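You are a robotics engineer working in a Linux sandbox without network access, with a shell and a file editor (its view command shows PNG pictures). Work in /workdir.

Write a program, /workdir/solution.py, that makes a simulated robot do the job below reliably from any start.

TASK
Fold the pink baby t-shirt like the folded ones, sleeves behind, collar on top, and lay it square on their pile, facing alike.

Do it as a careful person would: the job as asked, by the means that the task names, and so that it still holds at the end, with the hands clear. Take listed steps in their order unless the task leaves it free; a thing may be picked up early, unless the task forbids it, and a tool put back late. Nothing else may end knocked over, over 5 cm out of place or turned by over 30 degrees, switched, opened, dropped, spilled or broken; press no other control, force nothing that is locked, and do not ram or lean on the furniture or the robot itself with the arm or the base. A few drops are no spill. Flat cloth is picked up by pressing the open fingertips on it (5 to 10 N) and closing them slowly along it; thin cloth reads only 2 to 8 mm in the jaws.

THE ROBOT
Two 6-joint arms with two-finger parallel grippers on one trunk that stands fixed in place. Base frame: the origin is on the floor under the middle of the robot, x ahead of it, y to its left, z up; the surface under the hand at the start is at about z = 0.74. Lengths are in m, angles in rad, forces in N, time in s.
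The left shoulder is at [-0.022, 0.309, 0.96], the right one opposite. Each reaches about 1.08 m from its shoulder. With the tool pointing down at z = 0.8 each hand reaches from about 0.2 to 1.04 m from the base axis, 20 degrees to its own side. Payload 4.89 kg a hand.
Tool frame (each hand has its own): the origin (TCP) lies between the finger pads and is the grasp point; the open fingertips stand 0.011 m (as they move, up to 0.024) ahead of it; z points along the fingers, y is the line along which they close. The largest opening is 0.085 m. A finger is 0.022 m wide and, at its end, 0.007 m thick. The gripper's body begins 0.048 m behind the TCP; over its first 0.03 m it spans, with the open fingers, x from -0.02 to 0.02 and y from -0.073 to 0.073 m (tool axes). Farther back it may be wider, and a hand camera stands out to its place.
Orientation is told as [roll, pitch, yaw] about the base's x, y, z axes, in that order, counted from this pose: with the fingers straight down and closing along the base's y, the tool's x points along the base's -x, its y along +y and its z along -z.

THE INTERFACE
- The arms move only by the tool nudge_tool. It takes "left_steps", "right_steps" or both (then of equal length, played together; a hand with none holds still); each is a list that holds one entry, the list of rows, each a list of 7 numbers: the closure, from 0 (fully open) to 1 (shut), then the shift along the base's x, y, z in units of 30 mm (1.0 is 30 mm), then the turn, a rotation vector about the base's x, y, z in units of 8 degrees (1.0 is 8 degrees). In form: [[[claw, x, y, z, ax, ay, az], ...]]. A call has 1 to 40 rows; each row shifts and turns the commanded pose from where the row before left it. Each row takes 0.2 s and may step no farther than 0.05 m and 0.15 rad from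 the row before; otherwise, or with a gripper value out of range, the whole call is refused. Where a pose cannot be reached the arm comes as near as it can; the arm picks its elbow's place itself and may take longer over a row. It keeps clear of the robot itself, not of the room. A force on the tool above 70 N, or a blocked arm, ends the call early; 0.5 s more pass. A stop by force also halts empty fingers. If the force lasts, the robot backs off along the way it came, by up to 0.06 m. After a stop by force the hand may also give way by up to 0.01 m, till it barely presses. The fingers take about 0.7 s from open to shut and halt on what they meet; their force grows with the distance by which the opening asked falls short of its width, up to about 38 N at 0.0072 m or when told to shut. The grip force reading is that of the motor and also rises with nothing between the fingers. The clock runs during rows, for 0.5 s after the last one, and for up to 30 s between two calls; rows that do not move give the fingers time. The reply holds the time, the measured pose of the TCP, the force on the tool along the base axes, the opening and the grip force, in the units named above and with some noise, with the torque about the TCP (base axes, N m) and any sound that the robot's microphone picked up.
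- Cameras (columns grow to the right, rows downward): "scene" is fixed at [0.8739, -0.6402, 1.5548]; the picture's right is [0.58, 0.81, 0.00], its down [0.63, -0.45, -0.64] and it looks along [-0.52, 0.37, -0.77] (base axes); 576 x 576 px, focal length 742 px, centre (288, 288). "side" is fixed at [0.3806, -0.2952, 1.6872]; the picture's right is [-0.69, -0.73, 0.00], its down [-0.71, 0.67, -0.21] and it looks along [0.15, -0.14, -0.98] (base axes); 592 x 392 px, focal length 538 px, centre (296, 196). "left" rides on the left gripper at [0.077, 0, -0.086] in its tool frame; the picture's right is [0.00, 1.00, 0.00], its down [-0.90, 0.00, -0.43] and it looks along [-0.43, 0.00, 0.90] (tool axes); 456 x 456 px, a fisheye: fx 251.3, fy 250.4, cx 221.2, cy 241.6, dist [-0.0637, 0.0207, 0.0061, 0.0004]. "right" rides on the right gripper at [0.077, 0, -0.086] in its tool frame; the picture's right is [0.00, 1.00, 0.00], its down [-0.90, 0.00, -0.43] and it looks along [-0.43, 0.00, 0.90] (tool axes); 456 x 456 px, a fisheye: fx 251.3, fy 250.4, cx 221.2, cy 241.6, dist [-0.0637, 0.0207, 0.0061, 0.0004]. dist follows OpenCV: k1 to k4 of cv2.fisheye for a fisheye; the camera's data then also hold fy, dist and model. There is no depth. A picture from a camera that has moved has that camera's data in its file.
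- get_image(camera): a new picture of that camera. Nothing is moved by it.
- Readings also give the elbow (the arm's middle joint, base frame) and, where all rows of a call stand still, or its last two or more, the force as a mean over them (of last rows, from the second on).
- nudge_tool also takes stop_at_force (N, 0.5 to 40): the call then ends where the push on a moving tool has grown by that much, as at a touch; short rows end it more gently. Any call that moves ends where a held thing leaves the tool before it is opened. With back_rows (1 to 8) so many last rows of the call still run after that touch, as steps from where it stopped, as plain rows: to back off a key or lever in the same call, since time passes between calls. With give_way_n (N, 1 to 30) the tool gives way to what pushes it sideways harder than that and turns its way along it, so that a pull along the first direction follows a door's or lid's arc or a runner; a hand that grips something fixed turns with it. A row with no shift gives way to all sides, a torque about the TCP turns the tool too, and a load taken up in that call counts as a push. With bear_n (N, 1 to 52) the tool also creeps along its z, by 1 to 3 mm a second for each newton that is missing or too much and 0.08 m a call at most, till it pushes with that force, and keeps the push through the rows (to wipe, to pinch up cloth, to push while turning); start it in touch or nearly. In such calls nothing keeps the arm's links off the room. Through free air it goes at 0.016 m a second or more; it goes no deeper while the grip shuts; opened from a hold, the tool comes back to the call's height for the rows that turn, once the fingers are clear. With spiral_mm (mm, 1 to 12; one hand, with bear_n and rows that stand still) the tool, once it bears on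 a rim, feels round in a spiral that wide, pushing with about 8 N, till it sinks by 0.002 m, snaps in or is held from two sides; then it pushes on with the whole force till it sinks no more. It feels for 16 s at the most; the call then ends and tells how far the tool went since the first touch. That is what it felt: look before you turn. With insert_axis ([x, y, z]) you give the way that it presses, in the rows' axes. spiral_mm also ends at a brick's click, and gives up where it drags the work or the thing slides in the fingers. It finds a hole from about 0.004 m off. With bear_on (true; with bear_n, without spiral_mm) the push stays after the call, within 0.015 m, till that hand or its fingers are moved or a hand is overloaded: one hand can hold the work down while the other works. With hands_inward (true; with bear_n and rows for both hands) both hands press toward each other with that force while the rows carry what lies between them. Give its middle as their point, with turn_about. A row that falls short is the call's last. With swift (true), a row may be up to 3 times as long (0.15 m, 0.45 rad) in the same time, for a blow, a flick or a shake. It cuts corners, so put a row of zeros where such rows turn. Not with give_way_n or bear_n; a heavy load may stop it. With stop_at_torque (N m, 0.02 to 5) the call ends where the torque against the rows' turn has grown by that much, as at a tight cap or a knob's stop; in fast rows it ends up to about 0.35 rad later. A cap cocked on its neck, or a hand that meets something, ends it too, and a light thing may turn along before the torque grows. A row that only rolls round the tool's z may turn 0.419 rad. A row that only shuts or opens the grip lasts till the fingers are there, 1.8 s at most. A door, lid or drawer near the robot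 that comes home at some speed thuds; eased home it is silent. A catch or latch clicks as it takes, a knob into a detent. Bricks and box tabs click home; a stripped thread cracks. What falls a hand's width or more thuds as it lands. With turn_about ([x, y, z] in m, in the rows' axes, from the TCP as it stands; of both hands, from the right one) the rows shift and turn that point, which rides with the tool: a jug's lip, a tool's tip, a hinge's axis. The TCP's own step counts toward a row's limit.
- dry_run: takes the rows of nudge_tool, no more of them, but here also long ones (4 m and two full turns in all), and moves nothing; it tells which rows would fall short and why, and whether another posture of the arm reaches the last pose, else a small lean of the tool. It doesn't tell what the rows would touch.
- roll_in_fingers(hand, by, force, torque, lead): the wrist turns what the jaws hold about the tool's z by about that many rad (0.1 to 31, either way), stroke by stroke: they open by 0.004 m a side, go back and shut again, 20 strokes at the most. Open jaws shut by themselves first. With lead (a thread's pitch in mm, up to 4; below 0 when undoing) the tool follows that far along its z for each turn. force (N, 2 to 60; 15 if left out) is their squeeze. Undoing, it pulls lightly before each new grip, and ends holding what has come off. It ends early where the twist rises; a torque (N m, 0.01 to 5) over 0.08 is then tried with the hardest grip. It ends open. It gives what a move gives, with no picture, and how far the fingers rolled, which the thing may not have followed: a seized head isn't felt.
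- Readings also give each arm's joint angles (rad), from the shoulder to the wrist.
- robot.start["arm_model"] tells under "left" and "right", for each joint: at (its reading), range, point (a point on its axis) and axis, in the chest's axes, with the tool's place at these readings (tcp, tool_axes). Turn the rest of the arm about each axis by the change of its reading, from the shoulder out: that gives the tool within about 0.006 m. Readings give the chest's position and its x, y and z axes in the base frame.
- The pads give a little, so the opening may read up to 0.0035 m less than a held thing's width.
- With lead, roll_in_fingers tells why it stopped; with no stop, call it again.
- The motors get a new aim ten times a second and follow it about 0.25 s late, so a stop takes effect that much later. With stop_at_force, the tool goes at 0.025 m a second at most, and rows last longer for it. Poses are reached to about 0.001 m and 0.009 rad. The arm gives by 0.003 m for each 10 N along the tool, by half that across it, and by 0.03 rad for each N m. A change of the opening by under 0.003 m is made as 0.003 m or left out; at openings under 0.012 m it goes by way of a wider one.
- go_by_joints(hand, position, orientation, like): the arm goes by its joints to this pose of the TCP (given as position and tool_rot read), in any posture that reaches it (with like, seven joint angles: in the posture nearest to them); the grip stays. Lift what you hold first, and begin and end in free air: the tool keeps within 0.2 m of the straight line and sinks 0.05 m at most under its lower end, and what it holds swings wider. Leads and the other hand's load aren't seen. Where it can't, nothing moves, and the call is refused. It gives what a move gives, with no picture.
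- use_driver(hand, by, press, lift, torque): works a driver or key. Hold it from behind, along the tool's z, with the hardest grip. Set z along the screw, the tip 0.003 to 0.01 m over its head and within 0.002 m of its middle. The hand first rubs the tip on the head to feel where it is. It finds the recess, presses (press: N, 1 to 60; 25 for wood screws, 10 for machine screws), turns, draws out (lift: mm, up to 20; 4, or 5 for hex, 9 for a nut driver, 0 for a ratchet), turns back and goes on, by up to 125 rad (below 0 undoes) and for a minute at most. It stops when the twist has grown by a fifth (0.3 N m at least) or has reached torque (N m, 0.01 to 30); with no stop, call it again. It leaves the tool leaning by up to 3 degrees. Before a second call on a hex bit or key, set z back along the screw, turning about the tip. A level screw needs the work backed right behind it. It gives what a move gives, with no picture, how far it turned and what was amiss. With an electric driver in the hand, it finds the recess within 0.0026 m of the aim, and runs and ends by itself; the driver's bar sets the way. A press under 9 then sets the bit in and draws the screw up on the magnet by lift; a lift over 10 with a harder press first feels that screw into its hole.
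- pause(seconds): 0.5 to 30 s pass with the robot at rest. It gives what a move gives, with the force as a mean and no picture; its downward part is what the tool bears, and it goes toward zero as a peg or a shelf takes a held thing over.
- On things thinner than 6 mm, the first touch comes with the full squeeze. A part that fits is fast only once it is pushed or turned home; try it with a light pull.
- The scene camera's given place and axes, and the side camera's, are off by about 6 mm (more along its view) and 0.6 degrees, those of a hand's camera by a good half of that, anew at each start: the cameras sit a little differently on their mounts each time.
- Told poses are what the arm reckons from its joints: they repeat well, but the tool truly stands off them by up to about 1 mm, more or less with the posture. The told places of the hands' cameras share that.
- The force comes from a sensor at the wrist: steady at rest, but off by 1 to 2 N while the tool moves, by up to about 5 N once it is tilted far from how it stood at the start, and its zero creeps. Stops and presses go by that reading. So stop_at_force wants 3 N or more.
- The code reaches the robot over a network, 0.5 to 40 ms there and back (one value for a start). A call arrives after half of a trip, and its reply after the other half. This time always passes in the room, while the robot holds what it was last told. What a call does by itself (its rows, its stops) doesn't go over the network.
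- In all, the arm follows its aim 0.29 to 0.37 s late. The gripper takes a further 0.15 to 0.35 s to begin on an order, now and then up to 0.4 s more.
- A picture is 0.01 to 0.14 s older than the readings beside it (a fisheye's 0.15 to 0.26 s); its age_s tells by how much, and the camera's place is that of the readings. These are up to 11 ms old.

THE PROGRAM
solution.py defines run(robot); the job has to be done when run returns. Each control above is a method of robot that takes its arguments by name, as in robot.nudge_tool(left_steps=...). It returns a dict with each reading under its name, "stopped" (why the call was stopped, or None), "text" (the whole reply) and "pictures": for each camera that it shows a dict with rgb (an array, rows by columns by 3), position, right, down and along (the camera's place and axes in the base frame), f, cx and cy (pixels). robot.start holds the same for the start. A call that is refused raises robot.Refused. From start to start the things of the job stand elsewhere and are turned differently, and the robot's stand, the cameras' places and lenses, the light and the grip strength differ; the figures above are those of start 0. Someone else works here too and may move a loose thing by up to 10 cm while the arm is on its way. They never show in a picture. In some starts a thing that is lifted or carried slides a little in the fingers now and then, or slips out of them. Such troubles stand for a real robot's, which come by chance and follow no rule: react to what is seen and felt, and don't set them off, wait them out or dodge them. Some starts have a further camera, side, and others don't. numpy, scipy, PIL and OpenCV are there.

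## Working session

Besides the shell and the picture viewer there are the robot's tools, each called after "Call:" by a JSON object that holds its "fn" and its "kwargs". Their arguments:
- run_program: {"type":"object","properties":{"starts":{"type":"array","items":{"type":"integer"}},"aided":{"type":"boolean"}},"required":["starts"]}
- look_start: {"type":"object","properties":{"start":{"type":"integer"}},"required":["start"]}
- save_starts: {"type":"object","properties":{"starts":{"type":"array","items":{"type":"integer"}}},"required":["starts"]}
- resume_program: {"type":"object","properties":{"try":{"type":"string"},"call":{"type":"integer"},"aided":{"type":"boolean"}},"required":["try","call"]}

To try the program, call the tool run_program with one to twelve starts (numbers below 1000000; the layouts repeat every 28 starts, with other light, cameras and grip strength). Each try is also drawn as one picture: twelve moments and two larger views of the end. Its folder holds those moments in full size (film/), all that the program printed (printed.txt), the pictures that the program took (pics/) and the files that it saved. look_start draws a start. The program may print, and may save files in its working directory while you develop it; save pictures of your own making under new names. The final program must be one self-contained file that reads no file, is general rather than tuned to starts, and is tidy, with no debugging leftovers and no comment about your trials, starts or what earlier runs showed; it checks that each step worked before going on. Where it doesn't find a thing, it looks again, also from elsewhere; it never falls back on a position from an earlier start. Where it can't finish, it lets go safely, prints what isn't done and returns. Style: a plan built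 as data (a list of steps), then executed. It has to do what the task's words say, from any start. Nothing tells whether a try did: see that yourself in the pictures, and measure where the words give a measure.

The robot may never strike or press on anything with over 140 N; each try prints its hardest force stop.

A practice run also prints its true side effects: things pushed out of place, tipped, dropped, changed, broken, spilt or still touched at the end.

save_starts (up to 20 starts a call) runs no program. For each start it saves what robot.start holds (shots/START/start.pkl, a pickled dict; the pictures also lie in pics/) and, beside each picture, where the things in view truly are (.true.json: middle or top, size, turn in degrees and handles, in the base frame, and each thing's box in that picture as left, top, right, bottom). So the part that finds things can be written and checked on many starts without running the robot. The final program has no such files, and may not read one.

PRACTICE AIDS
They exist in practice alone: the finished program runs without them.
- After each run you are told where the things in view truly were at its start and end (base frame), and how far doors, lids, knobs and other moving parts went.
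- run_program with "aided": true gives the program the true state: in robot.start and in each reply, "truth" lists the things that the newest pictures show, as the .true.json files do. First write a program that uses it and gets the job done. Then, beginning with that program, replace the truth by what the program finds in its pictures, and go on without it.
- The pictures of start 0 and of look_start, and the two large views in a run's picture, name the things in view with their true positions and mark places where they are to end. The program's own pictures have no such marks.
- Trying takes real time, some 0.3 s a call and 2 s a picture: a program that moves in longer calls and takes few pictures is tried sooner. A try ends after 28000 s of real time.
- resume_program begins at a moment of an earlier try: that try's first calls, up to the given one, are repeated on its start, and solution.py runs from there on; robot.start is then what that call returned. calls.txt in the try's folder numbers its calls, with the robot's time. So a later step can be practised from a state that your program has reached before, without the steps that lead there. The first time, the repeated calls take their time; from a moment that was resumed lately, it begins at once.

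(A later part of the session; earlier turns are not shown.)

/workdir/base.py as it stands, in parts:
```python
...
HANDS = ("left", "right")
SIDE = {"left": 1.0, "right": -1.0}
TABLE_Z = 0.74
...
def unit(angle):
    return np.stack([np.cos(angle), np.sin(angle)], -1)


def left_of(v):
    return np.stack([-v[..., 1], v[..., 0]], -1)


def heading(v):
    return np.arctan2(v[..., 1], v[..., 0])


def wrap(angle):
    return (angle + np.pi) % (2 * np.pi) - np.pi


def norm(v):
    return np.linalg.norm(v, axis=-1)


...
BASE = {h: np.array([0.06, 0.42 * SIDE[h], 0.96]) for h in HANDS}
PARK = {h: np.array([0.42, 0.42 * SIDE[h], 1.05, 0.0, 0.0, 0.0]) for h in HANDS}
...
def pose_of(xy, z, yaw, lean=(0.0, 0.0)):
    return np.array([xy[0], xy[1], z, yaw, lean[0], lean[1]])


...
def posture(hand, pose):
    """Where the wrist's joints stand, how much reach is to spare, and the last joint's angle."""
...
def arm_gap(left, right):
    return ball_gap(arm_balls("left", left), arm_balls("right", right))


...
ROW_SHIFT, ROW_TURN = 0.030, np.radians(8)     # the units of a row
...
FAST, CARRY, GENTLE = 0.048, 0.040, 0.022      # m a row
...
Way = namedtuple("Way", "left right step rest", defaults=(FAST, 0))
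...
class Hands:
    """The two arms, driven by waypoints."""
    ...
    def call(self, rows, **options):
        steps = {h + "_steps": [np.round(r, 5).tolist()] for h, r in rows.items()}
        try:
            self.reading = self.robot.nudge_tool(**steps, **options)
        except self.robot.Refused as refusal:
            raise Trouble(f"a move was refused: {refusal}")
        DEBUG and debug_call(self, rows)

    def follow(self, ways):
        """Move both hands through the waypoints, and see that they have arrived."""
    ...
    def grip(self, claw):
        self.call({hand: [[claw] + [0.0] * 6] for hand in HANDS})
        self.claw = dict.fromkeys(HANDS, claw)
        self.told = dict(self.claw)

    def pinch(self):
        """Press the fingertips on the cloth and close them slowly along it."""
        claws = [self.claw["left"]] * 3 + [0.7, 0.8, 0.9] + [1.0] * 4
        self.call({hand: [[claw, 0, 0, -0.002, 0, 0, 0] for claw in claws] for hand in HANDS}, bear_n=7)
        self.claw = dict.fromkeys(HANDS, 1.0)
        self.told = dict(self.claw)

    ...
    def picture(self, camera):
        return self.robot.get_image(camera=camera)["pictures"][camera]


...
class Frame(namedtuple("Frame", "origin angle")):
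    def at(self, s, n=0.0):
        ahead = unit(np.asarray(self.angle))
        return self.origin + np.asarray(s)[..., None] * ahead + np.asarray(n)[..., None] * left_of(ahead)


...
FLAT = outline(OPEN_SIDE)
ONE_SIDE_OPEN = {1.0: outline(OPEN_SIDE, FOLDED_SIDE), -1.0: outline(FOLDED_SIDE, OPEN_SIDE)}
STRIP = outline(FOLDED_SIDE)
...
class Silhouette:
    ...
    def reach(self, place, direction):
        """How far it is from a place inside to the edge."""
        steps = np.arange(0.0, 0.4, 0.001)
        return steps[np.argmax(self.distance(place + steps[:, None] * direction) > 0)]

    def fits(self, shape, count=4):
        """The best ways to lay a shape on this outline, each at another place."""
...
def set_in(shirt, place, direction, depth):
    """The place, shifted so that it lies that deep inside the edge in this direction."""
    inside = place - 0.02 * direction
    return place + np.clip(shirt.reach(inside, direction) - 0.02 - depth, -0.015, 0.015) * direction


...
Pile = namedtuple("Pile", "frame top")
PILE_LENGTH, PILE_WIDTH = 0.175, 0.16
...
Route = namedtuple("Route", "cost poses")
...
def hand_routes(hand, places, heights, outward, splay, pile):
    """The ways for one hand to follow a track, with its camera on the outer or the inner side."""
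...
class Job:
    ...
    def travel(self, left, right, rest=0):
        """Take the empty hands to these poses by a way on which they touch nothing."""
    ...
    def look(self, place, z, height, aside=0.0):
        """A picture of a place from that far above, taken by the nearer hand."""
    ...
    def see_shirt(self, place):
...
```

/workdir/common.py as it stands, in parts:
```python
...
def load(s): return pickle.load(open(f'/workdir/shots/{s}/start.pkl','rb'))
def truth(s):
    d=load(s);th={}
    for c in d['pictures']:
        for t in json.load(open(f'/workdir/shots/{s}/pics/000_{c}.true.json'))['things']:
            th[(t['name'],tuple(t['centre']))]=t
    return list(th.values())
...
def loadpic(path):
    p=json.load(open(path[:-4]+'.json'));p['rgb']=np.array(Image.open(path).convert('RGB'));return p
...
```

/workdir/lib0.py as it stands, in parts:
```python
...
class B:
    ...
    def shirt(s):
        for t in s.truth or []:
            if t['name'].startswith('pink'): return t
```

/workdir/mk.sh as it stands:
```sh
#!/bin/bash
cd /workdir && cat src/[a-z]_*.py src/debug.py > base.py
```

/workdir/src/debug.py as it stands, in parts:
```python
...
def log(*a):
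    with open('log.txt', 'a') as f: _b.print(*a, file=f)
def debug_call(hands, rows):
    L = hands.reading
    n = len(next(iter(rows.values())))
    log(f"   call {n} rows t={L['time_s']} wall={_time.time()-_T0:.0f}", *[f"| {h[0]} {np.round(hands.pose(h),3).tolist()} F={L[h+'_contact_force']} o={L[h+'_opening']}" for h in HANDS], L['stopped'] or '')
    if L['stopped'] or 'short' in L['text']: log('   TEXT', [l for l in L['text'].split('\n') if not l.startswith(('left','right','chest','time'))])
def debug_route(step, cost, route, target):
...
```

Call:
{"fn": "resume_program", "kwargs": {"try": "013_start12", "call": 57}}

```text
start 12: the program crashed; ended at 133 s after 6 calls; force stops 0; side effects: none; picture: runs/017_start12/film.png
truly, at the start (base frame, m): pink baby t-shirt middle [0.585, -0.295, 0.76], its own corners (two of the hem, then the upper outer ends) [[0.515, -0.324, 0.741], [0.56, -0.368, 0.744], [0.613, -0.403, 0.741], [0.53, -0.207, 0.743]], the middle of its top edge [0.612, -0.312, 0.741], 28% lying open; folded baby t-shirt middle [0.617, -0.096, 0.79], turned -123.0 degrees; folded baby t-shirt middle [0.613, -0.104, 0.77], turned -122.0 degrees; folded baby t-shirt middle [0.621, -0.1, 0.75], turned -125.0 degrees
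truly, at the end (base frame, m): pink baby t-shirt middle [0.648, -0.351, 0.748], its own corners (two of the hem, then the upper outer ends) [[0.484, -0.276, 0.742], [0.469, -0.342, 0.742], [0.736, -0.359, 0.745], [0.709, -0.388, 0.741]], the middle of its top edge [0.797, -0.388, 0.742], 55% lying open; white shipping carton back bottom flap middle [0.535, 0.5, 0.75], turned to 0.0 degrees (shut 90.0, open 0.0); white shipping carton right bottom flap middle [0.538, 0.47, 0.744], turned to -0.0 degrees (shut 90.0, open 0.0); white shipping carton right wall middle [0.62, 0.47, 0.744], turned to 2.0 degrees (shut 90.0, open 0.0); white shipping carton back wall middle [0.62, 0.5, 0.75], turned to 178.0 degrees (shut 90.0, open 0.0); folded baby t-shirt middle [0.617, -0.096, 0.79], turned -123.0 degrees; red tape gun middle [0.639, 0.264, 0.769], turned 10.0 degrees; folded baby t-shirt middle [0.613, -0.104, 0.77], turned -122.0 degrees; folded baby t-shirt middle [0.621, -0.1, 0.75], turned -125.0 degrees; white shipping carton right top flap middle [0.702, 0.47, 0.744], turned to -0.0 degrees (shut 90.0, open 0.0); white shipping carton back top flap middle [0.705, 0.5, 0.75], turned to 0.0 degrees (shut 90.0, open 0.0)
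truly, parts that move: white shipping carton back bottom flap turns from 90 (shut) to 0 (open) degrees: 0 at the start, 0 to 0 on the way, 0 at the end; white shipping carton right bottom flap turns from 90 (shut) to 0 (open) degrees: -0 at the start, -0 to -0 on the way, -0 at the end; white shipping carton right wall turns from 90 (shut) to 0 (open) degrees: 2 at the start, 2 to 2 on the way, 2 at the end; white shipping carton back wall turns from 90 (shut) to 0 (open) degrees: 178 at the start, 178 to 178 on the way, 178 at the end; white shipping carton right top flap turns from 90 (shut) to 0 (open) degrees: -0 at the start, -0 to -0 on the way, -0 at the end; white shipping carton back top flap turns from 90 (shut) to 0 (open) degrees: 0 at the start, 0 to 0 on the way, 0 at the end
Traceback (most recent call last):
  File "solution.py", line 959, in run
    route, target = choose_route(4, holds, None, job.pile)
                    ~~~~~~~~~~~~^^^^^^^^^^^^^^^^^^^^^^^^^^
  File "solution.py", line 735, in choose_route
    raise Trouble(f"the arms have no way to {step.name}")
<run_path>.Trouble: the arms have no way to z
```

Call:
{"fn": "resume_program", "kwargs": {"try": "013_start10", "call": 57}}

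```text
start 10: the program crashed; ended at 151 s after 12 calls; force stops 0; side effects: baby shirt is still touched; picture: runs/018_start10/film.png
truly, at the start (base frame, m): pink baby t-shirt middle [0.658, -0.231, 0.76], its own corners (two of the hem, then the upper outer ends) [[0.603, -0.283, 0.741], [0.662, -0.308, 0.744], [0.724, -0.321, 0.741], [0.574, -0.169, 0.743]], the middle of its top edge [0.69, -0.237, 0.741], 27% lying open; folded baby t-shirt middle [0.724, 0.047, 0.79], turned -52.0 degrees; folded baby t-shirt middle [0.729, 0.04, 0.77], turned -51.0 degrees; folded baby t-shirt middle [0.729, 0.048, 0.75], turned -53.0 degrees; red tape gun middle [0.689, 0.314, 0.769], turned 10.0 degrees
truly, at the end (base frame, m): pink baby t-shirt middle [0.602, -0.398, 1.004], its own corners (two of the hem, then the upper outer ends) [[0.571, -0.443, 0.821], [0.65, -0.472, 0.854], [0.601, -0.38, 1.044], [0.536, -0.349, 0.989]], the middle of its top edge [0.599, -0.366, 1.123], 16% lying open
truly, parts that move: white shipping carton right bottom flap turns from 90 (shut) to 0 (open) degrees: -0 at the start, -0 to -0 on the way, -0 at the end; white shipping carton back bottom flap turns from 90 (shut) to 0 (open) degrees: 0 at the start, 0 to 0 on the way, 0 at the end; white shipping carton right wall turns from 90 (shut) to 0 (open) degrees: 2 at the start, 2 to 2 on the way, 2 at the end; white shipping carton back wall turns from 90 (shut) to 0 (open) degrees: 178 at the start, 178 to 178 on the way, 178 at the end
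Traceback (most recent call last):
  File "solution.py", line 960, in run
    job.perform(step, route, sight.shirt)
    ~~~~~~~~~~~^^^^^^^^^^^^^^^^^^^^^^^^^^
  File "solution.py", line 858, in perform
    hands.follow([Way(*p, CARRY) for p in poses[2:first_lay]] + [Way(*poses[first_lay], CARRY, 3)])
    ~~~~~~~~~~~~^^^^^^^^^^^^^^^^^^^^^^^^^^^^^^^^^^^^^^^^^^^^^^^^^^^^^^^^^^^^^^^^^^^^^^^^^^^^^^^^^^^
  File "solution.py", line 211, in follow
    raise Trouble(f"the hands did not arrive ({self.reading['stopped']})")
<run_path>.Trouble: the hands did not arrive (None)
```

```bash
cd /workdir && cut -c1-420 runs/018_start10/log.txt | tail -8; cut -c1-200 runs/017_start12/log.txt | tail -3; grep SIGHT runs/013_start6/log.txt | tail -1;  grep PILE runs/013_start6/log.txt | tail -1
```

```text
ROUTE z: cost 1.07 own 1.07 target [ 0.661 -0.01 ] 39 lean pinch [26. 15.] max [40. 30.] end [26. 15.] gap 0.013
   call 15 rows t=142.5 wall=28 | l [0.551, -0.179, 0.81, 0.001, 0.459, 0.005] F=[0.0, 0.2, 0.6] o=0.0352 | r [0.659, -0.183, 0.81, 0.004, -0.258, -0.001] F=[-0.6, -0.2, 0.6] o=0.0361 
   hover left 0.0
   hover right 0.0
   call 3 rows t=143.8 wall=46 | l [0.552, -0.181, 0.747, -0.001, 0.459, -0.005] F=[-1.3, 0.5, 5.2] o=0.0357 | r [0.66, -0.183, 0.746, -0.005, -0.262, 0.001] F=[0.3, -0.5, 2.0] o=0.0363 
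   call 10 rows t=147.7 wall=98 | l [0.553, -0.181, 0.748, -0.0, 0.466, -0.008] F=[0.3, -2.1, 8.2] o=0.0055 | r [0.66, -0.184, 0.745, -0.006, -0.262, -0.002] F=[-1.2, -0.8, 8.0] o=0.0053 
   call 30 rows t=150.8 wall=115 | l [0.545, -0.376, 1.127, -0.009, 0.615, -0.271] F=[0.9, -0.2, -0.1] o=0.0048 | r [0.653, -0.383, 1.137, 0.003, -0.26, 0.004] F=[-0.3, -1.2, 0.3] o=0.0048 
   TEXT []
PILE [ 0.6148 -0.0982] -32.4 0.796 0.0029356488059520416
   call 16 rows t=133.4 wall=13 | l [0.419, 0.419, 1.05, 0.005, -0.005, -0.002] F=[0.1, 0.0, 0.2] o=0.0851 | r [0.694, -0.34, 1.08, 0.127, -0.004, 0.003] F=[0.8, 1.2, -0.8] o=0.0851 
SIGHT 1 centre [ 0.632 -0.352] area 0.0530 white 0.00154 strip 4.9 (0.471 -0.307 -16)
SIGHT 5 centre [ 0.601 -0.233] area 0.0511 white 0.00158 strip 5.8 (0.519 -0.379 61)
PILE [0.5259 0.071 ] 9.6 0.794 0.0027137525700381957
```

```bash
cd /workdir && ls runs/018_start10/film; tail -3 runs/018_start10/calls.txt; python -c "
from PIL import Image
m=Image.open('runs/018_start10/film.png');print(m.size)
m.crop((0,int(m.height*.5),m.width,m.height)).resize((m.width*2//3,int(m.height/3))).save('tmp/a.png')"
```

```text
00_126s.png
01_126s.png
02_133s.png
03_133s.png
04_133s.png
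05_142s.png
06_142s.png
07_151s.png
08_151s.png
09_151s.png
10_151s.png
11_151s.png
67 143.8 s nudge_tool
68 147.7 s nudge_tool
69 150.8 s nudge_tool
(1280, 1000)
```

View /workdir/tmp/a.png

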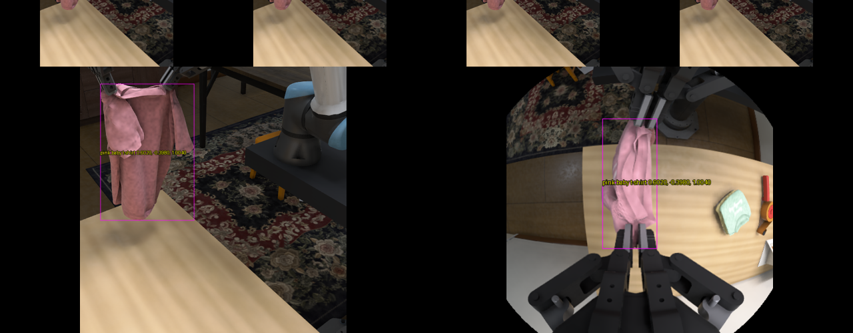

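```bash
cd /workdir && python -c "
from PIL import Image
m=Image.open('runs/018_start10/film/11_151s.png');print(m.size)
m.crop((0,0,m.width*2//3,m.height*2//3)).resize((640,640),Image.BICUBIC).save('tmp/a.png')"
```

```text
(640, 400)
```

View /workdir/tmp/a.png

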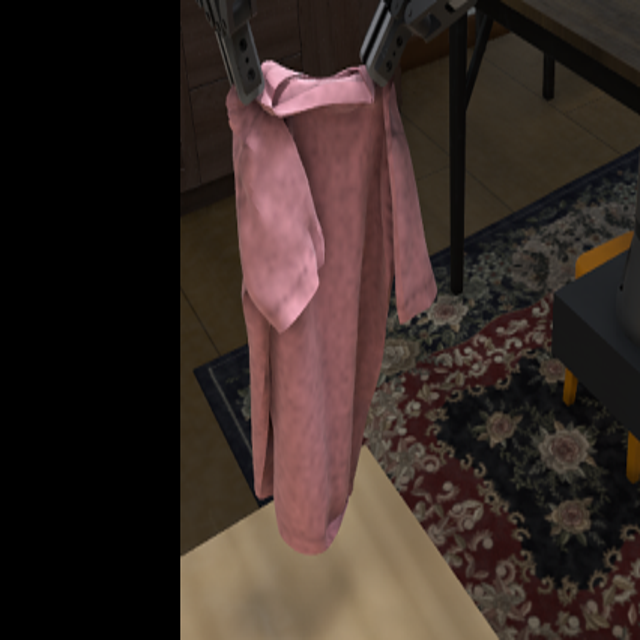

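```bash
cd /workdir && cat > tmp/q1.py <<'E'
from env import *
import re
for s in range(28):
    T=[t for t in truth(s) if 'folded' in t['name']]
    P=[t for t in truth(s) if 'pink' in t['name']]
    t=max(T,key=lambda t:t['centre'][2]) if T else dict(centre=[.914,.274,.79],yaw=-135)
    F=Frame(np.array(t['centre'][:2]),np.radians(t['yaw']+90))
    out=[]
    for h in HANDS:
        p=F.at(0.05,SIDE[h]*0.055);r=unit(heading(p-BASE[h][:2]))
        L=[a for a in range(0,90,2) if posture(h,pose_of(p,.82,F.angle,np.radians(a)*r)).spare>0.006]
        out+=['%.2f'%norm(p-BASE[h][:2]),L[0] if L else None]
    print(s,np.round(F.origin,2),int(np.degrees(F.angle)),out,np.round(P[0]['centre'][:2],2) if P else None, 'side' in load(s)['pictures'])
for a in range(0,91,10):
    print(a,[round(max(d for d in np.arange(.5,1.3,.005) if posture('right',pose_of(BASE['right'][:2]+[d,0],z,0,(np.radians(a),0))).spare>0.004),3) for z in (.745,.82,.95,1.05)])
E
cd tmp && python q1.py
```

```text
0 [ 0.61 -0.14] -2 ['0.78', 0, '0.64', 0] [ 0.66 -0.35] True
1 [0.75 0.03] -33 ['0.85', 0, '0.80', 0] [ 0.79 -0.24] True
2 [0.71 0.21] -17 ['0.74', 0, '0.89', 0] [ 0.62 -0.14] True
3 [0.77 0.03] -4 ['0.83', 0, '0.85', 0] [ 0.61 -0.33] True
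4 [ 0.74 -0.12] -4 ['0.88', 0, '0.77', 0] [ 0.63 -0.4 ] True
5 [ 0.66 -0.02] 3 ['0.75', 0, '0.74', 0] [ 0.62 -0.25] True
6 [0.53 0.07] 9 ['0.58', 0, '0.69', 0] [ 0.66 -0.26] True
7 [0.91 0.27] -45 ['0.94', 8, '1.05', 38] [ 0.8  -0.02] True
8 [0.75 0.04] 23 ['0.78', 0, '0.87', 0] [ 0.69 -0.18] True
9 [0.74 0.24] 23 ['0.71', 0, '0.98', 16] [ 0.64 -0.04] True
10 [0.72 0.05] 38 ['0.73', 0, '0.87', 0] [ 0.66 -0.23] True
11 [0.85 0.27] 24 ['0.82', 0, '1.08', 54] [ 0.76 -0.11] True
12 [ 0.62 -0.1 ] -33 ['0.80', 0, '0.62', 0] [ 0.58 -0.3 ] True
13 [ 0.63 -0.04] 3 ['0.74', 0, '0.70', 0] [ 0.73 -0.34] True
14 [ 0.65 -0.1 ] -28 ['0.83', 0, '0.65', 0] [ 0.72 -0.37] True
15 [ 0.59 -0.04] -13 ['0.72', 0, '0.65', 0] [ 0.7  -0.37] True
16 [0.77 0.13] 18 ['0.78', 0, '0.93', 6] [ 0.73 -0.2 ] True
17 [ 0.6 -0. ] -8 ['0.71', 0, '0.69', 0] [ 0.63 -0.4 ] True
18 [ 0.8  -0.02] 14 ['0.86', 0, '0.88', 0] [ 0.75 -0.42] True
19 [ 0.67 -0.05] -36 ['0.82', 0, '0.68', 0] [ 0.75 -0.34] True
20 [0.84 0.22] -21 ['0.87', 0, '0.99', 20] [ 0.8  -0.06] True
21 [ 0.76 -0.04] 5 ['0.85', 0, '0.82', 0] [ 0.76 -0.36] True
22 [0.87 0.31] -35 ['0.89', 0, '1.05', 38] [ 0.78 -0.03] True
23 [0.82 0.36] -10 ['0.81', 0, '1.07', 44] [0.76 0.06] True
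24 [0.49 0.17] -16 ['0.54', 0, '0.70', 0] [ 0.58 -0.1 ] True
25 [0.91 0.27] -45 ['0.94', 8, '1.05', 38] [ 0.79 -0.32] True
26 [0.73 0.24] -35 ['0.76', 0, '0.90', 0] [ 0.66 -0.11] True
27 [ 0.64 -0.07] 27 ['0.73', 0, '0.72', 0] [ 0.61 -0.37] True
0 [np.float64(0.91), np.float64(0.905), np.float64(0.87), np.float64(0.83)]
10 [np.float64(0.955), np.float64(0.95), np.float64(0.92), np.float64(0.885)]
20 [np.float64(0.995), np.float64(0.995), np.float64(0.97), np.float64(0.94)]
30 [np.float64(1.03), np.float64(1.03), np.float64(1.015), np.float64(0.985)]
40 [np.float64(1.055), np.float64(1.06), np.float64(1.05), np.float64(1.025)]
50 [np.float64(1.07), np.float64(1.08), np.float64(1.075), np.float64(1.06)]
60 [np.float64(1.075), np.float64(1.09), np.float64(1.095), np.float64(1.08)]
70 [np.float64(1.07), np.float64(1.085), np.float64(1.1), np.float64(1.095)]
80 [np.float64(1.05), np.float64(1.07), np.float64(1.09), np.float64(1.09)]
90 [np.float64(1.015), np.float64(1.045), np.float64(1.07), np.float64(1.08)]
```

```bash
cd /workdir && cp -r src src_old && cp base.py base_old.py && cat tmp/p1.py && grep -n "" runs/013_start12/calls.txt | sed -n 8,60p | tr '\n' ';' | cut -c1-1800; grep -E "SIGHT|ROUTE" runs/013_start12/log.txt runs/013_start6/log.txt | cut -c1-230
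```

```text
import sys,glob,time
sys.path.insert(0,'/workdir');sys.path.insert(0,'/workdir/tmp')
from common import *
import base
from base import *
base.log=print
def room_of(pics,heap):
    G=Grid((0.75,0.0),0.8,0.005)
    m=np.zeros((G.size,G.size),bool)
    for p in pics:
        v=TopView(p,G,TABLE_Z);m|=ndimage.binary_opening(table_cells(v)|plainly_pink(v),iterations=1)
    m=ndimage.binary_opening(ndimage.binary_closing(m,iterations=2),iterations=5)
    return Silhouette(blobs(m,G.cell,0)[0],G,) ,m
from v4 import sil
ims=[]
for s in eval(sys.argv[1]):
    f=[x for x in sorted(glob.glob(f'runs/012_start{s}/pics/*.png')) if '/000_' not in x]
    st=list(load(s)['pictures'].values());P=[loadpic(x) for x in f]
    v,S=sil(P[1],rough_place(st,plainly_green),0.79,green_cells);F=S.fits(PACKET);pile=Pile(F[0].frame,0.8)
    v,S=sil(P[2],rough_place(st,plainly_pink))
    room=free_room(P[:3]);m=room.mask
    print('== start',s)
    im=np.dstack([room.mask*120+m*60]*3).astype('u1');G=room.grid
    def poly(pts,col):
        cv2.polylines(im,[np.round((pts-G.origin)/G.cell)[:,::-1].astype('i4')],True,col,1)
    poly(pile.frame.at(np.array([0,0,.175,.175]),np.array([.08,-.08,-.08,.08])),(0,255,0));poly(S.rim,(255,120,200))
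    holds=find_cuffs(PLAN[0],Sight(S,None))
    try:
      for k,step in enumerate(PLAN):
        t=time.time()
        route,target=choose_route(k,holds,room,pile)
        if step.needs:
            side=holds[0].side
            if k==2:
                mid=route.poses[-2,:,:2].mean(0);side=np.sign((mid-target.origin)@left_of(unit(target.angle)))
            c=np.array(step.needs)*[1,side];poly(target.at(c[:,0],c[:,1]),[(255,0,0),(255,255,0),(0,0,255)][k])
        if k<4:
            n=PLAN[k+1]
            holds=[plain_hold(n,target,q) for q in {0:(1,),1:(1,-1),2:(-side,),3:(1,)}[k]]
            if k==3: holds=[h._replace(ends=h.ends*[0,1]) for h in holds]
        if time.time()-t>6: print('slow',time.time()-t)
    except Trouble as e: print(e)
    pickle.dump((room,pile,S),open(f'tmp/scene{s}.pkl','wb'))
    ims.append(im[::-1,::-1][40:280])
sheet(ims,4,'tmp/a.png')
8:8 13.0 s get_image;9:9 13.1 s get_image;10:10 14.3 s nudge_tool;11:11 18.0 s nudge_tool;12:12 23.1 s nudge_tool;13:13 23.1 s get_image;14:14 28.2 s nudge_tool;15:15 29.6 s nudge_tool;16:16 30.7 s nudge_tool;17:17 35.1 s nudge_tool;18:18 35.1 s get_image;19:19 36.9 s nudge_tool;20:20 37.0 s get_image;21:21 42.5 s nudge_tool;22:22 42.5 s get_image;23:23 42.5 s get_image;24:24 43.8 s nudge_tool;25:25 52.5 s nudge_tool;26:26 57.9 s nudge_tool;27:27 58.0 s get_image;28:28 63.6 s nudge_tool;29:29 65.1 s nudge_tool;30:30 66.2 s nudge_tool;31:31 70.4 s nudge_tool;32:32 70.5 s get_image;33:33 76.9 s nudge_tool;34:34 76.9 s get_image;35:35 76.9 s get_image;36:36 78.2 s nudge_tool;37:37 82.3 s nudge_tool;38:38 86.3 s nudge_tool;39:39 86.3 s get_image;40:40 91.7 s nudge_tool;41:41 94.1 s nudge_tool;42:42 95.1 s nudge_tool;43:43 99.2 s nudge_tool;44:44 99.2 s get_image;45:45 104.2 s nudge_tool;46:46 104.2 s get_image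;47:47 104.3 s get_image;48:48 105.7 s nudge_tool;49:49 109.6 s nudge_tool;50:50 112.2 s nudge_tool;51:51 112.3 s get_image;52:52 114.8 s nudge_tool;53:53 116.2 s nudge_tool;54:54 117.3 s nudge_tool;55:55 120.1 s nudge_tool;56:56 120.2 s get_image;57:57 123.9 s nudge_tool;58:58 123.9 s get_image;59:59 128.8 s nudge_tool;60:60 128.9 s get_image;
runs/013_start12/log.txt:SIGHT 1 centre [ 0.577 -0.301] area 0.0271 white 0.00000
runs/013_start12/log.txt:ROUTE spread it by the cuffs: cost 0.66 own 0.05 target [ 0.663 -0.444] 30 lean pinch [0. 0.] max [9. 0.] end [3. 0.] gap 0.045
runs/013_start12/log.txt:SIGHT 2 centre [ 0.743 -0.395] area 0.0654 white 0.00000 hem 5.5 (0.643 -0.467 35)
runs/013_start12/log.txt:SIGHT 3 centre [ 0.744 -0.394] area 0.0658 white 0.00000 hem 5.2 (0.643 -0.467 35)
runs/013_start12/log.txt:ROUTE lay it flat by the hem: cost 1.28 own 0.55 target [ 0.471 -0.412] 0 lean pinch [14.  0.] max [56.  9.] end [0. 0.] gap 0.075
runs/013_start12/log.txt:SIGHT 4 centre [ 0.627 -0.411] area 0.0887 white 0.00147 hem 3.5 (0.460 -0.413 0) flat 7.2 (0.459 -0.413 0)
runs/013_start12/log.txt:ROUTE fold one side behind: cost 0.81 own 0.24 target [ 0.476 -0.3  ] -15 lean pinch [0. 0.] max [33.  0.] end [0. 0.] gap 0.022
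runs/013_start12/log.txt:SIGHT 5 centre [ 0.631 -0.368] area 0.0673 white 0.00143 hem 19.7 (0.759 -0.437 146) oL 21.8 (0.794 -0.388 164) oR 9.3 (0.477 -0.296 -16)
runs/013_start12/log.txt:ROUTE fold the other side behind: cost 0.05 own 0.05 target [ 0.477 -0.296] -16 lean pinch [0. 0.] max [5. 0.] end [0. 0.] gap 0.054
runs/013_start12/log.txt:SIGHT 6 centre [ 0.632 -0.352] area 0.0530 white 0.00152 strip 4.8 (0.472 -0.307 -16)
runs/013_start12/log.txt:ROUTE fold it in half onto the pile: cost 0.46 own 0.46 target [ 0.541 -0.051] -32 lean pinch [15. 15.] max [22. 15.] end [15. 15.] gap 0.053
runs/013_start6/log.txt:SIGHT 1 centre [ 0.66  -0.269] area 0.0267 white 0.00000
runs/013_start6/log.txt:ROUTE spread it by the cuffs: cost 0.16 own 0.11 target [ 0.522 -0.339] 45 lean pinch [0. 0.] max [9. 0.] end [0. 0.] gap 0.028
runs/013_start6/log.txt:SIGHT 2 centre [ 0.6   -0.262] area 0.0671 white 0.00040 hem 4.3 (0.519 -0.359 48)
runs/013_start6/log.txt:ROUTE lay it flat by the hem: cost 0.24 own 0.16 target [ 0.521 -0.383] 60 lean pinch [11.  0.] max [11.  0.] end [11.  0.] gap 0.053
runs/013_start6/log.txt:SIGHT 3 centre [ 0.606 -0.246] area 0.0918 white 0.00156 hem 4.7 (0.518 -0.391 61) flat 6.4 (0.518 -0.392 61)
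runs/013_start6/log.txt:ROUTE fold one side behind: cost 0.57 own 0.05 target [ 0.517 -0.374] 60 lean pinch [0. 0.] max [0. 0.] end [0. 0.] gap 0.137
runs/013_start6/log.txt:SIGHT 4 centre [ 0.581 -0.22 ] area 0.0720 white 0.00171 hem 16.4 (0.623 -0.074 -103) oL 6.7 (0.528 -0.385 61) oR 26.9 (0.482 -0.362 63)
runs/013_start6/log.txt:ROUTE fold the other side behind: cost 0.05 own 0.05 target [ 0.528 -0.385] 61 lean pinch [0. 0.] max [0. 0.] end [0. 0.] gap 0.144
runs/013_start6/log.txt:SIGHT 5 centre [ 0.601 -0.233] area 0.0511 white 0.00158 strip 5.8 (0.519 -0.379 61)
runs/013_start6/log.txt:ROUTE fold it in half onto the pile: cost 0.45 own 0.45 target [0.44  0.057] 10 lean pinch [15. 15.] max [15. 15.] end [15. 15.] gap 0.053
```

```bash
cd /workdir && awk '{printf "%s:%s:%s ", $1,$2,substr($4,1,1)}' runs/013_start6/calls.txt | cut -c1-700; echo; cat > tmp/raw.py <<'E'


def raw_route(job, frame, path, splay=0.0, pleat=None, frames=None):
    """path: rows of (s0,n0,z0,s1,n1,z1) in frame; first row is the pinch."""
    path = np.array(path, float)
    path = np.vstack([path[0] + [0, 0, .065, 0, 0, .065], path]).reshape(-1, 2, 3)
    frames = [frame] * len(path) if frames is None else [frames[0]] + frames
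    places = np.array([f.at(p[:, 0], p[:, 1]) for f, p in zip(frames, path)])
    heights = TABLE_Z + path[..., 2]
    out0 = heading(places[0] - places[0, ::-1]) if pleat is None else frame.angle + np.array(pleat)
    line = np.unwrap(heading(places[:, 0] - places[:, 1]))
    outward = out0 + (line - line[0])[:, None] * (pleat is None)
    routes = []
    for order in ((0, 1), (1, 0)):
        d = places[:, order[0]] - places[:, order[1]]
        if (d[:, 1] < -0.5 * norm(d)).any(): continue
        for sp in (splay, splay + 0.2):
            opts = [hand_routes(h, places[:, k], heights[:, k], outward[:, k], sp, job.pile) for h, k in zip(HANDS, order)]
            for l, r in product(*opts):
                gap = arm_gap(l.poses, r.poses).min()
                if gap > 0.01: routes.append(Route(l.cost + r.cost + 5 * max(0.04 - gap, 0), np.stack([l.poses, r.poses], 1)))
    return min(routes, key=lambda r: r.cost).poses


def raw_pinch(hands, ready):
    claws = [ready] * 3 + list(np.linspace(ready, 1, 5)[1:-1]) + [1.0] * 4
    hands.call({hand: [[claw, 0, 0, -0.002, 0, 0, 0] for claw in claws] for hand in HANDS}, bear_n=7)
    hands.claw = dict.fromkeys(HANDS, 1.0); hands.told = dict(hands.claw)


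def raw_do(job, poses, ready=0.58, tail=1, release=0.65, shots=(), approach=True, step=GENTLE):
    hands = job.hands
    if approach:
        hands.claw = dict.fromkeys(HANDS, ready)
        job.travel(*poses[0])
    hands.follow([Way(*poses[1], GENTLE)])
    raw_pinch(hands, ready)
    k = 2
    for stop in list(shots) + [len(poses) - tail]:
        hands.follow([Way(*p, step) for p in poses[k:stop]]); k = stop
        hands.picture('scene')
    hands.grip(release)
    if tail: hands.follow([Way(*p, GENTLE) for p in poses[k:]])


def new_job(robot, pile, angle):
    job = Job.__new__(Job)
    job.hands = Hands(robot); job.fixed_cameras = ['scene']; job.survey = []
    job.pile = Pile(Frame(np.array(pile) - 0.087 * unit(np.radians(angle)), np.radians(angle)), 0.8)
    return job


def arc(P, E, z1=0.014):
    P, E = np.array(P, float), np.array(E, float)
    D = norm(E - P); d = (E - P) / D[:, None]
    rows = [np.column_stack([P + k * (E - P), 0.005 + k * (z1 - 0.005) + h * D]).ravel() for k, h in ((0, 0), (.2, .27), (.5, .45), (.8, .27), (1, 0))]
    return rows + [np.column_stack([E + 0.025 * d, [z1 + 0.012] * 2]).ravel(), np.column_stack([E + 0.035 * d, [0.07] * 2]).ravel()]
E
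cat > tmp/exp3.py <<'E'


def run(robot):
    job = new_job(robot, (0.528, 0.073), 10)
    sight, _ = job.see_shirt(np.array([0.606, -0.246]))
    F = sight.shirt.fits(FLAT)[0].frame
    for side, ready, n in ((1, 0.72, 0.119), (-1, 0.72, 0.127)):
        P = np.array([(0.018, n), (0.232, 0.180)]); E = P * [1, -1] + [0, 2 * 0.068 + 0.02]
        poses = raw_route(job, F, arc(P * [1, side], E * [1, side]), pleat=(np.pi, 0))
        raw_do(job, poses, ready, tail=2, release=0.7)
        sight, _ = job.see_shirt(F.at(0.17))
        fit = sight.shirt.fits(ONE_SIDE_OPEN[-1] if side > 0 else STRIP)[0]
        log(fit, F)
        if abs(wrap(fit.frame.angle - F.angle)) < 0.2: F = fit.frame
    P = np.array([(0.014, 0.05), (0.014, -0.05)]); E = P * [0, 1] + [0.315, 0]
    raw_do(job, raw_route(job, F, arc(P, E, 0.018), splay=0.26), 0.72, tail=2, release=0.7)
    sight, _ = job.see_shirt(F.at(0.25))
    P = [set_in(sight.shirt, F.at(0.305, k * 0.053), unit(F.angle), 0.024) for k in (1, -1)]
    s = np.mean([(p - F.origin) @ unit(F.angle) for p in P])
    path = [(s, 0.012), (s - 0.02, 0.06), (s - 0.10, 0.2), (s - 0.05, 0.2), (s - 0.05, 0.15), (s - 0.17, 0.04), (s - 0.205, 0.016), (s - 0.225, 0.03), (s - 0.235, 0.08)]
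    raw_do(job, raw_route(job, F, [(u, 0.053, z, u, -0.053, z) for u, z in path], splay=0.26), 0.58, tail=2, shots=(6,))
    job.see_shirt(F.at(s - 0.13))
E
cat base.py tmp/raw.py tmp/exp3.py > solution.py; sed -i "s/if not l.startswith(('left','right','chest','time'))/if 'short' in l or 'stop' in l/" src/debug.py; cat tmp/fake.py | head -40
```

```text
1:2.1:n 2:2.1:g 3:3.7:n 4:3.8:g 5:7.0:n 6:7.1:g 7:12.7:n 8:12.7:g 9:12.8:g 10:14.0:n 11:18.2:n 12:24.0:n 13:24.0:g 14:29.0:n 15:30.4:n 16:31.4:n 17:34.9:n 18:34.9:g 19:40.4:n 20:40.4:g 21:40.4:g 22:41.6:n 23:49.8:n 24:54.6:n 25:54.6:g 26:60.5:n 27:61.9:n 28:62.9:n 29:67.3:n 30:67.3:g 31:73.6:n 32:73.6:g 33:73.6:g 34:75.0:n 35:78.9:n 36:82.5:n 37:82.5:g 38:86.9:n 39:88.3:n 40:89.3:n 41:93.3:n 42:93.3:g 43:97.5:n 44:97.5:g 45:97.5:g 46:98.9:n 47:103.5:n 48:106.1:n 49:106.2:g 50:108.7:n 51:110.1:n 52:112.0:n 53:115.2:n 54:115.2:g 55:118.9:n 56:118.9:g 57:124.0:n 58:124.0:g 59:124.1:g 60:125.3:n 61:133.7:n 62:138.5:n 63:138.5:g 64:141.9:n 65:144.8:n 66:145.8:n 67:149.8:n 68:149.8:g 69:152.2:n 

"""kinematic stand-in for the robot: checks call formats and the control flow up to the first pinch"""
from env import *
class Fake:
    class Refused(Exception): pass
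    def __init__(s,n):
        s.start=load(n);s.r=dict(s.start);s.n=n
        s.f=[x for x in sorted(glob.glob(f'runs/012_start{n}/pics/*.png')) if '/000_' not in x];s.k=0
    def nudge_tool(s,**kw):
        r=dict(s.r)
        for h in HANDS:
            if h+'_steps' not in kw: continue
            rows=np.array(kw[h+'_steps'][0]);assert len(rows)<=40 and norm(rows[:,1:4]).max()*.03<=.05 and norm(rows[:,4:]).max()*ROW_TURN<=.15
            R=Rotation.from_euler('xyz',r[h+'_tool_rot'])
            for w in rows: R=Rotation.from_rotvec(w[4:]*ROW_TURN)*R
            r[h+'_tool_rot']=R.as_euler('xyz').tolist();r[h+'_position']=(r[h+'_position']+rows[:,1:4].sum(0)*.03).tolist();r[h+'_opening']=max(.003,.085*(1-rows[-1,0]))
        r['stopped']=None;s.r=r;return r
    def get_image(s,camera):
        s.k+=1
        return dict(pictures={camera:loadpic(s.f[{1:1,2:0}.get(s.k,2)])})
import os;os.chdir('/workdir')
base.debug_sight=lambda *a:None
run(Fake(int(sys.argv[1])))
```

```bash
cd /workdir && ./mk.sh && cat base.py tmp/raw.py tmp/exp3.py > solution.py && cat > tmp/fake2.py <<'E'
"""python fake2.py PICTURE: runs solution.py kinematically, every picture is that one"""
from env import *
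import os;os.chdir('/workdir/tmp')
class Fake:
    class Refused(Exception): pass
    def __init__(s):
        s.start=load(0);s.r=dict(s.start)
        for h in HANDS: s.r[h+'_position']=PARK[h][:3].tolist()
        s.start=s.r
    def nudge_tool(s,**kw):
        r=dict(s.r)
        for h in HANDS:
            if h+'_steps' not in kw: continue
            rows=np.array(kw[h+'_steps'][0]);assert len(rows)<=40 and norm(rows[:,1:4]).max()*.03<=.05 and norm(rows[:,4:]).max()*ROW_TURN<=.15
            R=Rotation.from_euler('xyz',r[h+'_tool_rot'])
            for w in rows: R=Rotation.from_rotvec(w[4:]*ROW_TURN)*R
            r[h+'_tool_rot']=R.as_euler('xyz').tolist();r[h+'_position']=(r[h+'_position']+rows[:,1:4].sum(0)*.03).tolist();r[h+'_opening']=max(.003,.085*(1-rows[-1,0]))
        r['stopped']=None;r['text']='';s.r=r;return r
    def get_image(s,camera): return dict(pictures={camera:loadpic('/workdir/'+sys.argv[1])})
if os.path.exists('log.txt'): os.remove('log.txt')
g={'__name__':'x'};exec(open('../solution.py').read(),g);g['run'](Fake());print('ok')
E
cd tmp; python fake2.py $(cd ..; ls runs/013_start6/pics/030*.png) 2>&1 | tail -5; grep -c call log.txt
```

```text
  File "<string>", line 231, in picture
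  File "/workdir/tmp/fake2.py", line 19, in get_image
    def get_image(s,camera): return dict(pictures={camera:loadpic('/workdir/'+sys.argv[1])})
                                                                              ~~~~~~~~^^^
IndexError: list index out of range
1ls: cannot access 'runs/013_start6/pics/030*.png': No such file or directory
```

```bash
cd /workdir/tmp; ls ../runs/013_start6/pics/*.png | xargs -n1 basename | tr '\n' ' '; ls ../runs/013_start12/pics/*.png | xargs -n1 basename | tr '\n' ' '
```

```text
000_left.png 000_right.png 000_scene.png 000_side.png 002_left.png 004_left.png 007_right.png 010_left.png 011_right.png 017_scene.png 024_right.png 027_left.png 028_right.png 033_scene.png 040_right.png 043_left.png 044_right.png 049_scene.png 055_right.png 058_left.png 059_right.png 065_scene.png 071_left.png 074_right.png 076_left.png 077_right.png 083_scene.png 089_left.png 000_left.png 000_right.png 000_scene.png 000_side.png 002_left.png 004_left.png 007_right.png 009_left.png 010_right.png 016_scene.png 023_right.png 025_right.png 028_left.png 029_right.png 035_scene.png 042_right.png 045_left.png 046_right.png 051_scene.png 058_right.png 060_left.png 061_right.png 067_scene.png 073_left.png 075_right.png 078_left.png 079_right.png 084_scene.png 090_left.png 
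```

```bash
cd /workdir/tmp; python fake2.py runs/013_start6/pics/040_right.png 2>&1 | tail -5; grep -c call log.txt; cat > exp4.py <<'E'


def run(robot):
    job = new_job(robot, (0.6148, -0.0982), -32.4)
    sight, _ = job.see_shirt(np.array([0.627, -0.411]))
    F = sight.shirt.fits(FLAT)[0].frame
    s = 0.165
    path = [(s, 0.005), (s, 0.06), (s, 0.2), (s + 0.147, 0.21), (s + 0.147, 0.16), (s + 0.02, 0.035), (s - 0.013, 0.008), (s - 0.018, 0.08)]
    raw_do(job, raw_route(job, F, [(u - 0.03 * (i > 2), 0.105, z, u - 0.03 * (i > 2), -0.105, z) for i, (u, z) in enumerate(path)]), 0.58, shots=(5,))
    sight, _ = job.see_shirt(F.at(0.22))
    s0 = 0.22 - sight.shirt.reach(F.at(0.22), -unit(F.angle))
    G = Frame(F.at(s0), F.angle)
    for side in (1, -1):
        path = [(0, 0.008), (-0.015, 0.05), (-0.06, 0.11), (-0.106, 0.132), (-0.102, 0.11), (-0.02, 0.025), (0.005, 0.01), (0.01, 0.08)]
        raw_do(job, raw_route(job, G, [(0.022, side * (0.072 + u), z, 0.14, side * (0.068 + u), z) for u, z in path], splay=0.26), 0.58, shots=(5,))
        sight, _ = job.see_shirt(G.at(0.09))
    c = (sight.shirt.centre - G.origin) @ left_of(unit(G.angle))
    G = Frame(G.at(0, c), G.angle)
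    P = [set_in(sight.shirt, G.at(0.14, k * 0.053), unit(G.angle), 0.024) for k in (1, -1)]
    s = np.mean([(p - G.origin) @ unit(G.angle) for p in P])
    path = [(s, 0.012), (s - 0.02, 0.06), (s - 0.08, 0.26), (-0.01, 0.26), (-0.01, 0.21), (0.11, 0.1), (0.145, 0.078), (0.15, 0.14)]
    raw_do(job, raw_route(job, G, [(u, 0.053, z, u, -0.053, z) for u, z in path], splay=0.26, frames=[G] * 3 + [job.pile.frame] * 5), 0.58, shots=(5,))
    job.look(job.pile.frame.at(PILE_LENGTH / 2), job.pile.top, 0.36)
E
cd ..; cat base.py tmp/raw.py tmp/exp4.py > solution.py; cd tmp;  python fake2.py runs/013_start12/pics/042_right.png 2>&1 | tail -5; grep -c call log.txt; cd ..;  cat base.py tmp/raw.py tmp/exp3.py > solution.py
```

```text
    g={'__name__':'x'};exec(open('../solution.py').read(),g);g['run'](Fake());print('ok')
                                                             ~~~~~~~~^^^^^^^^
  File "<string>", line 999, in run
  File "<string>", line 955, in raw_route
ValueError: min() iterable argument is empty
8
    g={'__name__':'x'};exec(open('../solution.py').read(),g);g['run'](Fake());print('ok')
                                                             ~~~~~~~~^^^^^^^^
  File "<string>", line 1005, in run
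  File "<string>", line 955, in raw_route
ValueError: min() iterable argument is empty
17
```

```bash
cd /workdir; python - <<'E'
s=open('tmp/raw.py').read()
s=s.replace("for sp in (splay, splay + 0.2):","for sp in (splay, splay + 0.2, splay + 0.35):")
s=s.replace("                if gap > 0.01:","                log('opt',order,sp,round(gap,3))\n                if gap > 0.01:")
s=s.replace("            for l, r in product","            log('n',[len(o) for o in opts])\n            for l, r in product")
open('tmp/raw.py','w').write(s)
E
cat base.py tmp/raw.py tmp/exp3.py > solution.py; cd tmp; python fake2.py runs/013_start6/pics/040_right.png 2>&1 | tail -1; tail -8 log.txt | cut -c1-200; cd ..;cat base.py tmp/raw.py tmp/exp4.py > solution.py; cd tmp;  python fake2.py runs/013_start12/pics/042_right.png 2>&1 | tail -3; tail -20 log.txt | cut -c1-150
```

```text
ValueError: min() iterable argument is empty
   call 1 rows t=0.0 wall=0 | l [0.653, -0.202, 0.754, -2.086, 0.0, 0.0] F=[0.0, 0.0, 0.0] o=0.025500000000000005 | r [0.494, -0.358, 0.754, 1.056, 0.0, -0.0] F=[0.0, 0.0, 0.0] o=0.025500000000000005 
   call 5 rows t=0.0 wall=0 | l [0.683, -0.219, 0.81, -2.086, 0.0, 0.0] F=[0.0, 0.0, 0.0] o=0.025500000000000005 | r [0.525, -0.375, 0.81, 1.056, 0.0, -0.0] F=[0.0, 0.0, 0.0] o=0.025500000000000005 
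   call 18 rows t=0.0 wall=0 | l [0.42, 0.42, 1.05, 0.0, 0.0, 0.0] F=[0.0, 0.0, 0.0] o=0.085 | r [0.646, -0.229, 1.08, 0.315, -0.0, -0.0] F=[0.0, 0.0, 0.0] o=0.085 
SIGHT 2 centre [ 0.606 -0.246] area 0.0918 white 0.00155 hem 4.7 (0.518 -0.391 61) flat 6.5 (0.518 -0.392 61)
Fit(frame=Frame(origin=array([ 0.715, -0.121]), angle=np.float64(-2.029172578715261)), misfit=np.float64(0.04833293311148882)) Frame(origin=array([ 0.518, -0.392]), angle=np.float64(1.0560259317265999
n [0, 2]
n [0, 2]
n [0, 2]
  File "<string>", line 1007, in run
  File "<string>", line 957, in raw_route
ValueError: min() iterable argument is empty
opt (0, 1) 0.61 -0.003
opt (0, 1) 0.61 -0.003
n [2, 0]
n [0, 0]
n [0, 0]
   call 17 rows t=0.0 wall=1 | l [0.48, -0.341, 0.813, -0.032, 0.26, -0.008] F=[0.0, 0.0, 0.0] o=0.0357 | r [0.598, -0.345, 0.813, -0.032, -0.26, 0.00
   call 3 rows t=0.0 wall=1 | l [0.48, -0.341, 0.748, -0.032, 0.26, -0.008] F=[0.0, 0.0, 0.0] o=0.0357 | r [0.598, -0.345, 0.748, -0.032, -0.26, 0.008
   call 10 rows t=0.0 wall=1 | l [0.48, -0.341, 0.747, -0.032, 0.26, -0.008] F=[0.0, 0.0, 0.0] o=0.003 | r [0.598, -0.345, 0.747, -0.032, -0.26, 0.008
   call 10 rows t=0.0 wall=1 | l [0.48, -0.447, 0.872, -0.032, 0.332, -0.156] F=[0.0, 0.0, 0.0] o=0.003 | r [0.598, -0.451, 0.872, -0.032, -0.26, 0.00
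   call 10 rows t=0.0 wall=1 | l [0.48, -0.336, 0.75, -0.032, 0.26, -0.008] F=[0.0, 0.0, 0.0] o=0.003 | r [0.598, -0.34, 0.75, -0.032, -0.26, 0.008] F
   call 1 rows t=0.0 wall=1 | l [0.48, -0.336, 0.75, -0.032, 0.26, -0.008] F=[0.0, 0.0, 0.0] o=0.02975 | r [0.598, -0.34, 0.75, -0.032, -0.26, 0.008] 
   call 4 rows t=0.0 wall=1 | l [0.48, -0.331, 0.82, -0.032, 0.26, -0.008] F=[0.0, 0.0, 0.0] o=0.02975 | r [0.598, -0.335, 0.82, -0.032, -0.26, 0.008]
   call 19 rows t=0.0 wall=1 | l [0.42, 0.42, 1.05, -0.0, 0.0, 0.0] F=[0.0, 0.0, 0.0] o=0.085 | r [0.595, -0.412, 1.08, 0.015, -0.0, 0.0] F=[0.0, 0.0,
SIGHT 3 centre [ 0.626 -0.411] area 0.0887 white 0.00146 hem 3.6 (0.461 -0.413 0) flat 7.5 (0.459 -0.413 0)
n [0, 1]
n [0, 1]
n [0, 1]
n [0, 0]
n [0, 0]
n [0, 0]
```

```bash
cd /workdir; sed -i 's/pleat=(np.pi, 0))/pleat=(np.pi, 0 if side > 0 else -1.5))/' tmp/exp3.py; sed -i 's/(0.6148, -0.0982), -32.4/(0.5259, 0.071), 9.6/; s/\[0.627, -0.411\]/[0.606, -0.246]/' tmp/exp4.py; sed -i "/log('opt'/d; /log('n'/d" tmp/raw.py
for e in 4 3; do cat base.py tmp/raw.py tmp/exp$e.py > solution.py; (cd tmp; python fake2.py runs/013_start6/pics/040_right.png 2>&1 | tail -3;  grep -c call log.txt); done
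```

```text
  File "<string>", line 1005, in run
  File "<string>", line 955, in raw_route
ValueError: min() iterable argument is empty
9
ok
30
```

Call:
{"fn": "resume_program", "kwargs": {"try": "013_start6", "call": 29}}

```text
start 6: the program crashed; ended at 111 s after 20 calls; force stops 0; side effects: none; picture: runs/019_start6/film.png
truly, at the start (base frame, m): pink baby t-shirt middle [0.664, -0.265, 0.76], its own corners (two of the hem, then the upper outer ends) [[0.606, -0.314, 0.741], [0.663, -0.343, 0.744], [0.724, -0.359, 0.741], [0.584, -0.198, 0.743]], the middle of its top edge [0.695, -0.273, 0.741], 28% lying open; folded baby t-shirt middle [0.528, 0.073, 0.79], turned -81.0 degrees; folded baby t-shirt middle [0.533, 0.071, 0.77], turned -80.0 degrees; folded baby t-shirt middle [0.537, 0.078, 0.75], turned -83.0 degrees
truly, at the end (base frame, m): pink baby t-shirt middle [0.564, -0.225, 0.748], its own corners (two of the hem, then the upper outer ends) [[0.492, -0.368, 0.758], [0.537, -0.402, 0.757], [0.604, -0.196, 0.76], [0.508, -0.091, 0.742]], the middle of its top edge [0.662, -0.096, 0.742], 52% lying open; red tape gun middle [0.589, 0.364, 0.769], turned 10.0 degrees; white shipping carton right bottom flap middle [0.488, 0.57, 0.744], turned to -0.0 degrees (shut 90.0, open 0.0); white shipping carton back bottom flap middle [0.484, 0.6, 0.75], turned to 0.0 degrees (shut 90.0, open 0.0); white shipping carton right wall middle [0.57, 0.57, 0.744], turned to 2.0 degrees (shut 90.0, open 0.0); white shipping carton back wall middle [0.57, 0.6, 0.75], turned to 178.0 degrees (shut 90.0, open 0.0); white shipping carton right top flap middle [0.652, 0.57, 0.744], turned to -0.0 degrees (shut 90.0, open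 0.0); white shipping carton back top flap middle [0.655, 0.6, 0.75], turned to 0.0 degrees (shut 90.0, open 0.0); folded baby t-shirt middle [0.528, 0.073, 0.79], turned -81.0 degrees
truly, parts that move: white shipping carton right bottom flap turns from 90 (shut) to 0 (open) degrees: -0 at the start, -0 to -0 on the way, -0 at the end; white shipping carton back bottom flap turns from 90 (shut) to 0 (open) degrees: 0 at the start, 0 to 0 on the way, 0 at the end; white shipping carton right wall turns from 90 (shut) to 0 (open) degrees: 2 at the start, 2 to 2 on the way, 2 at the end; white shipping carton back wall turns from 90 (shut) to 0 (open) degrees: 178 at the start, 178 to 178 on the way, 178 at the end; white shipping carton right top flap turns from 90 (shut) to 0 (open) degrees: -0 at the start, -0 to -0 on the way, -0 at the end; white shipping carton back top flap turns from 90 (shut) to 0 (open) degrees: 0 at the start, 0 to 0 on the way, 0 at the end
Traceback (most recent call last):
  File "solution.py", line 1006, in run
    raw_do(job, raw_route(job, F, arc(P, E, 0.018), splay=0.26), 0.72, tail=2, release=0.7)
                ~~~~~~~~~^^^^^^^^^^^^^^^^^^^^^^^^^^^^^^^^^^^^^^
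  File "solution.py", line 955, in raw_route
    return min(routes, key=lambda r: r.cost).poses
           ~~~^^^^^^^^^^^^^^^^^^^^^^^^^^^^^^
ValueError: min() iterable argument is empty
```

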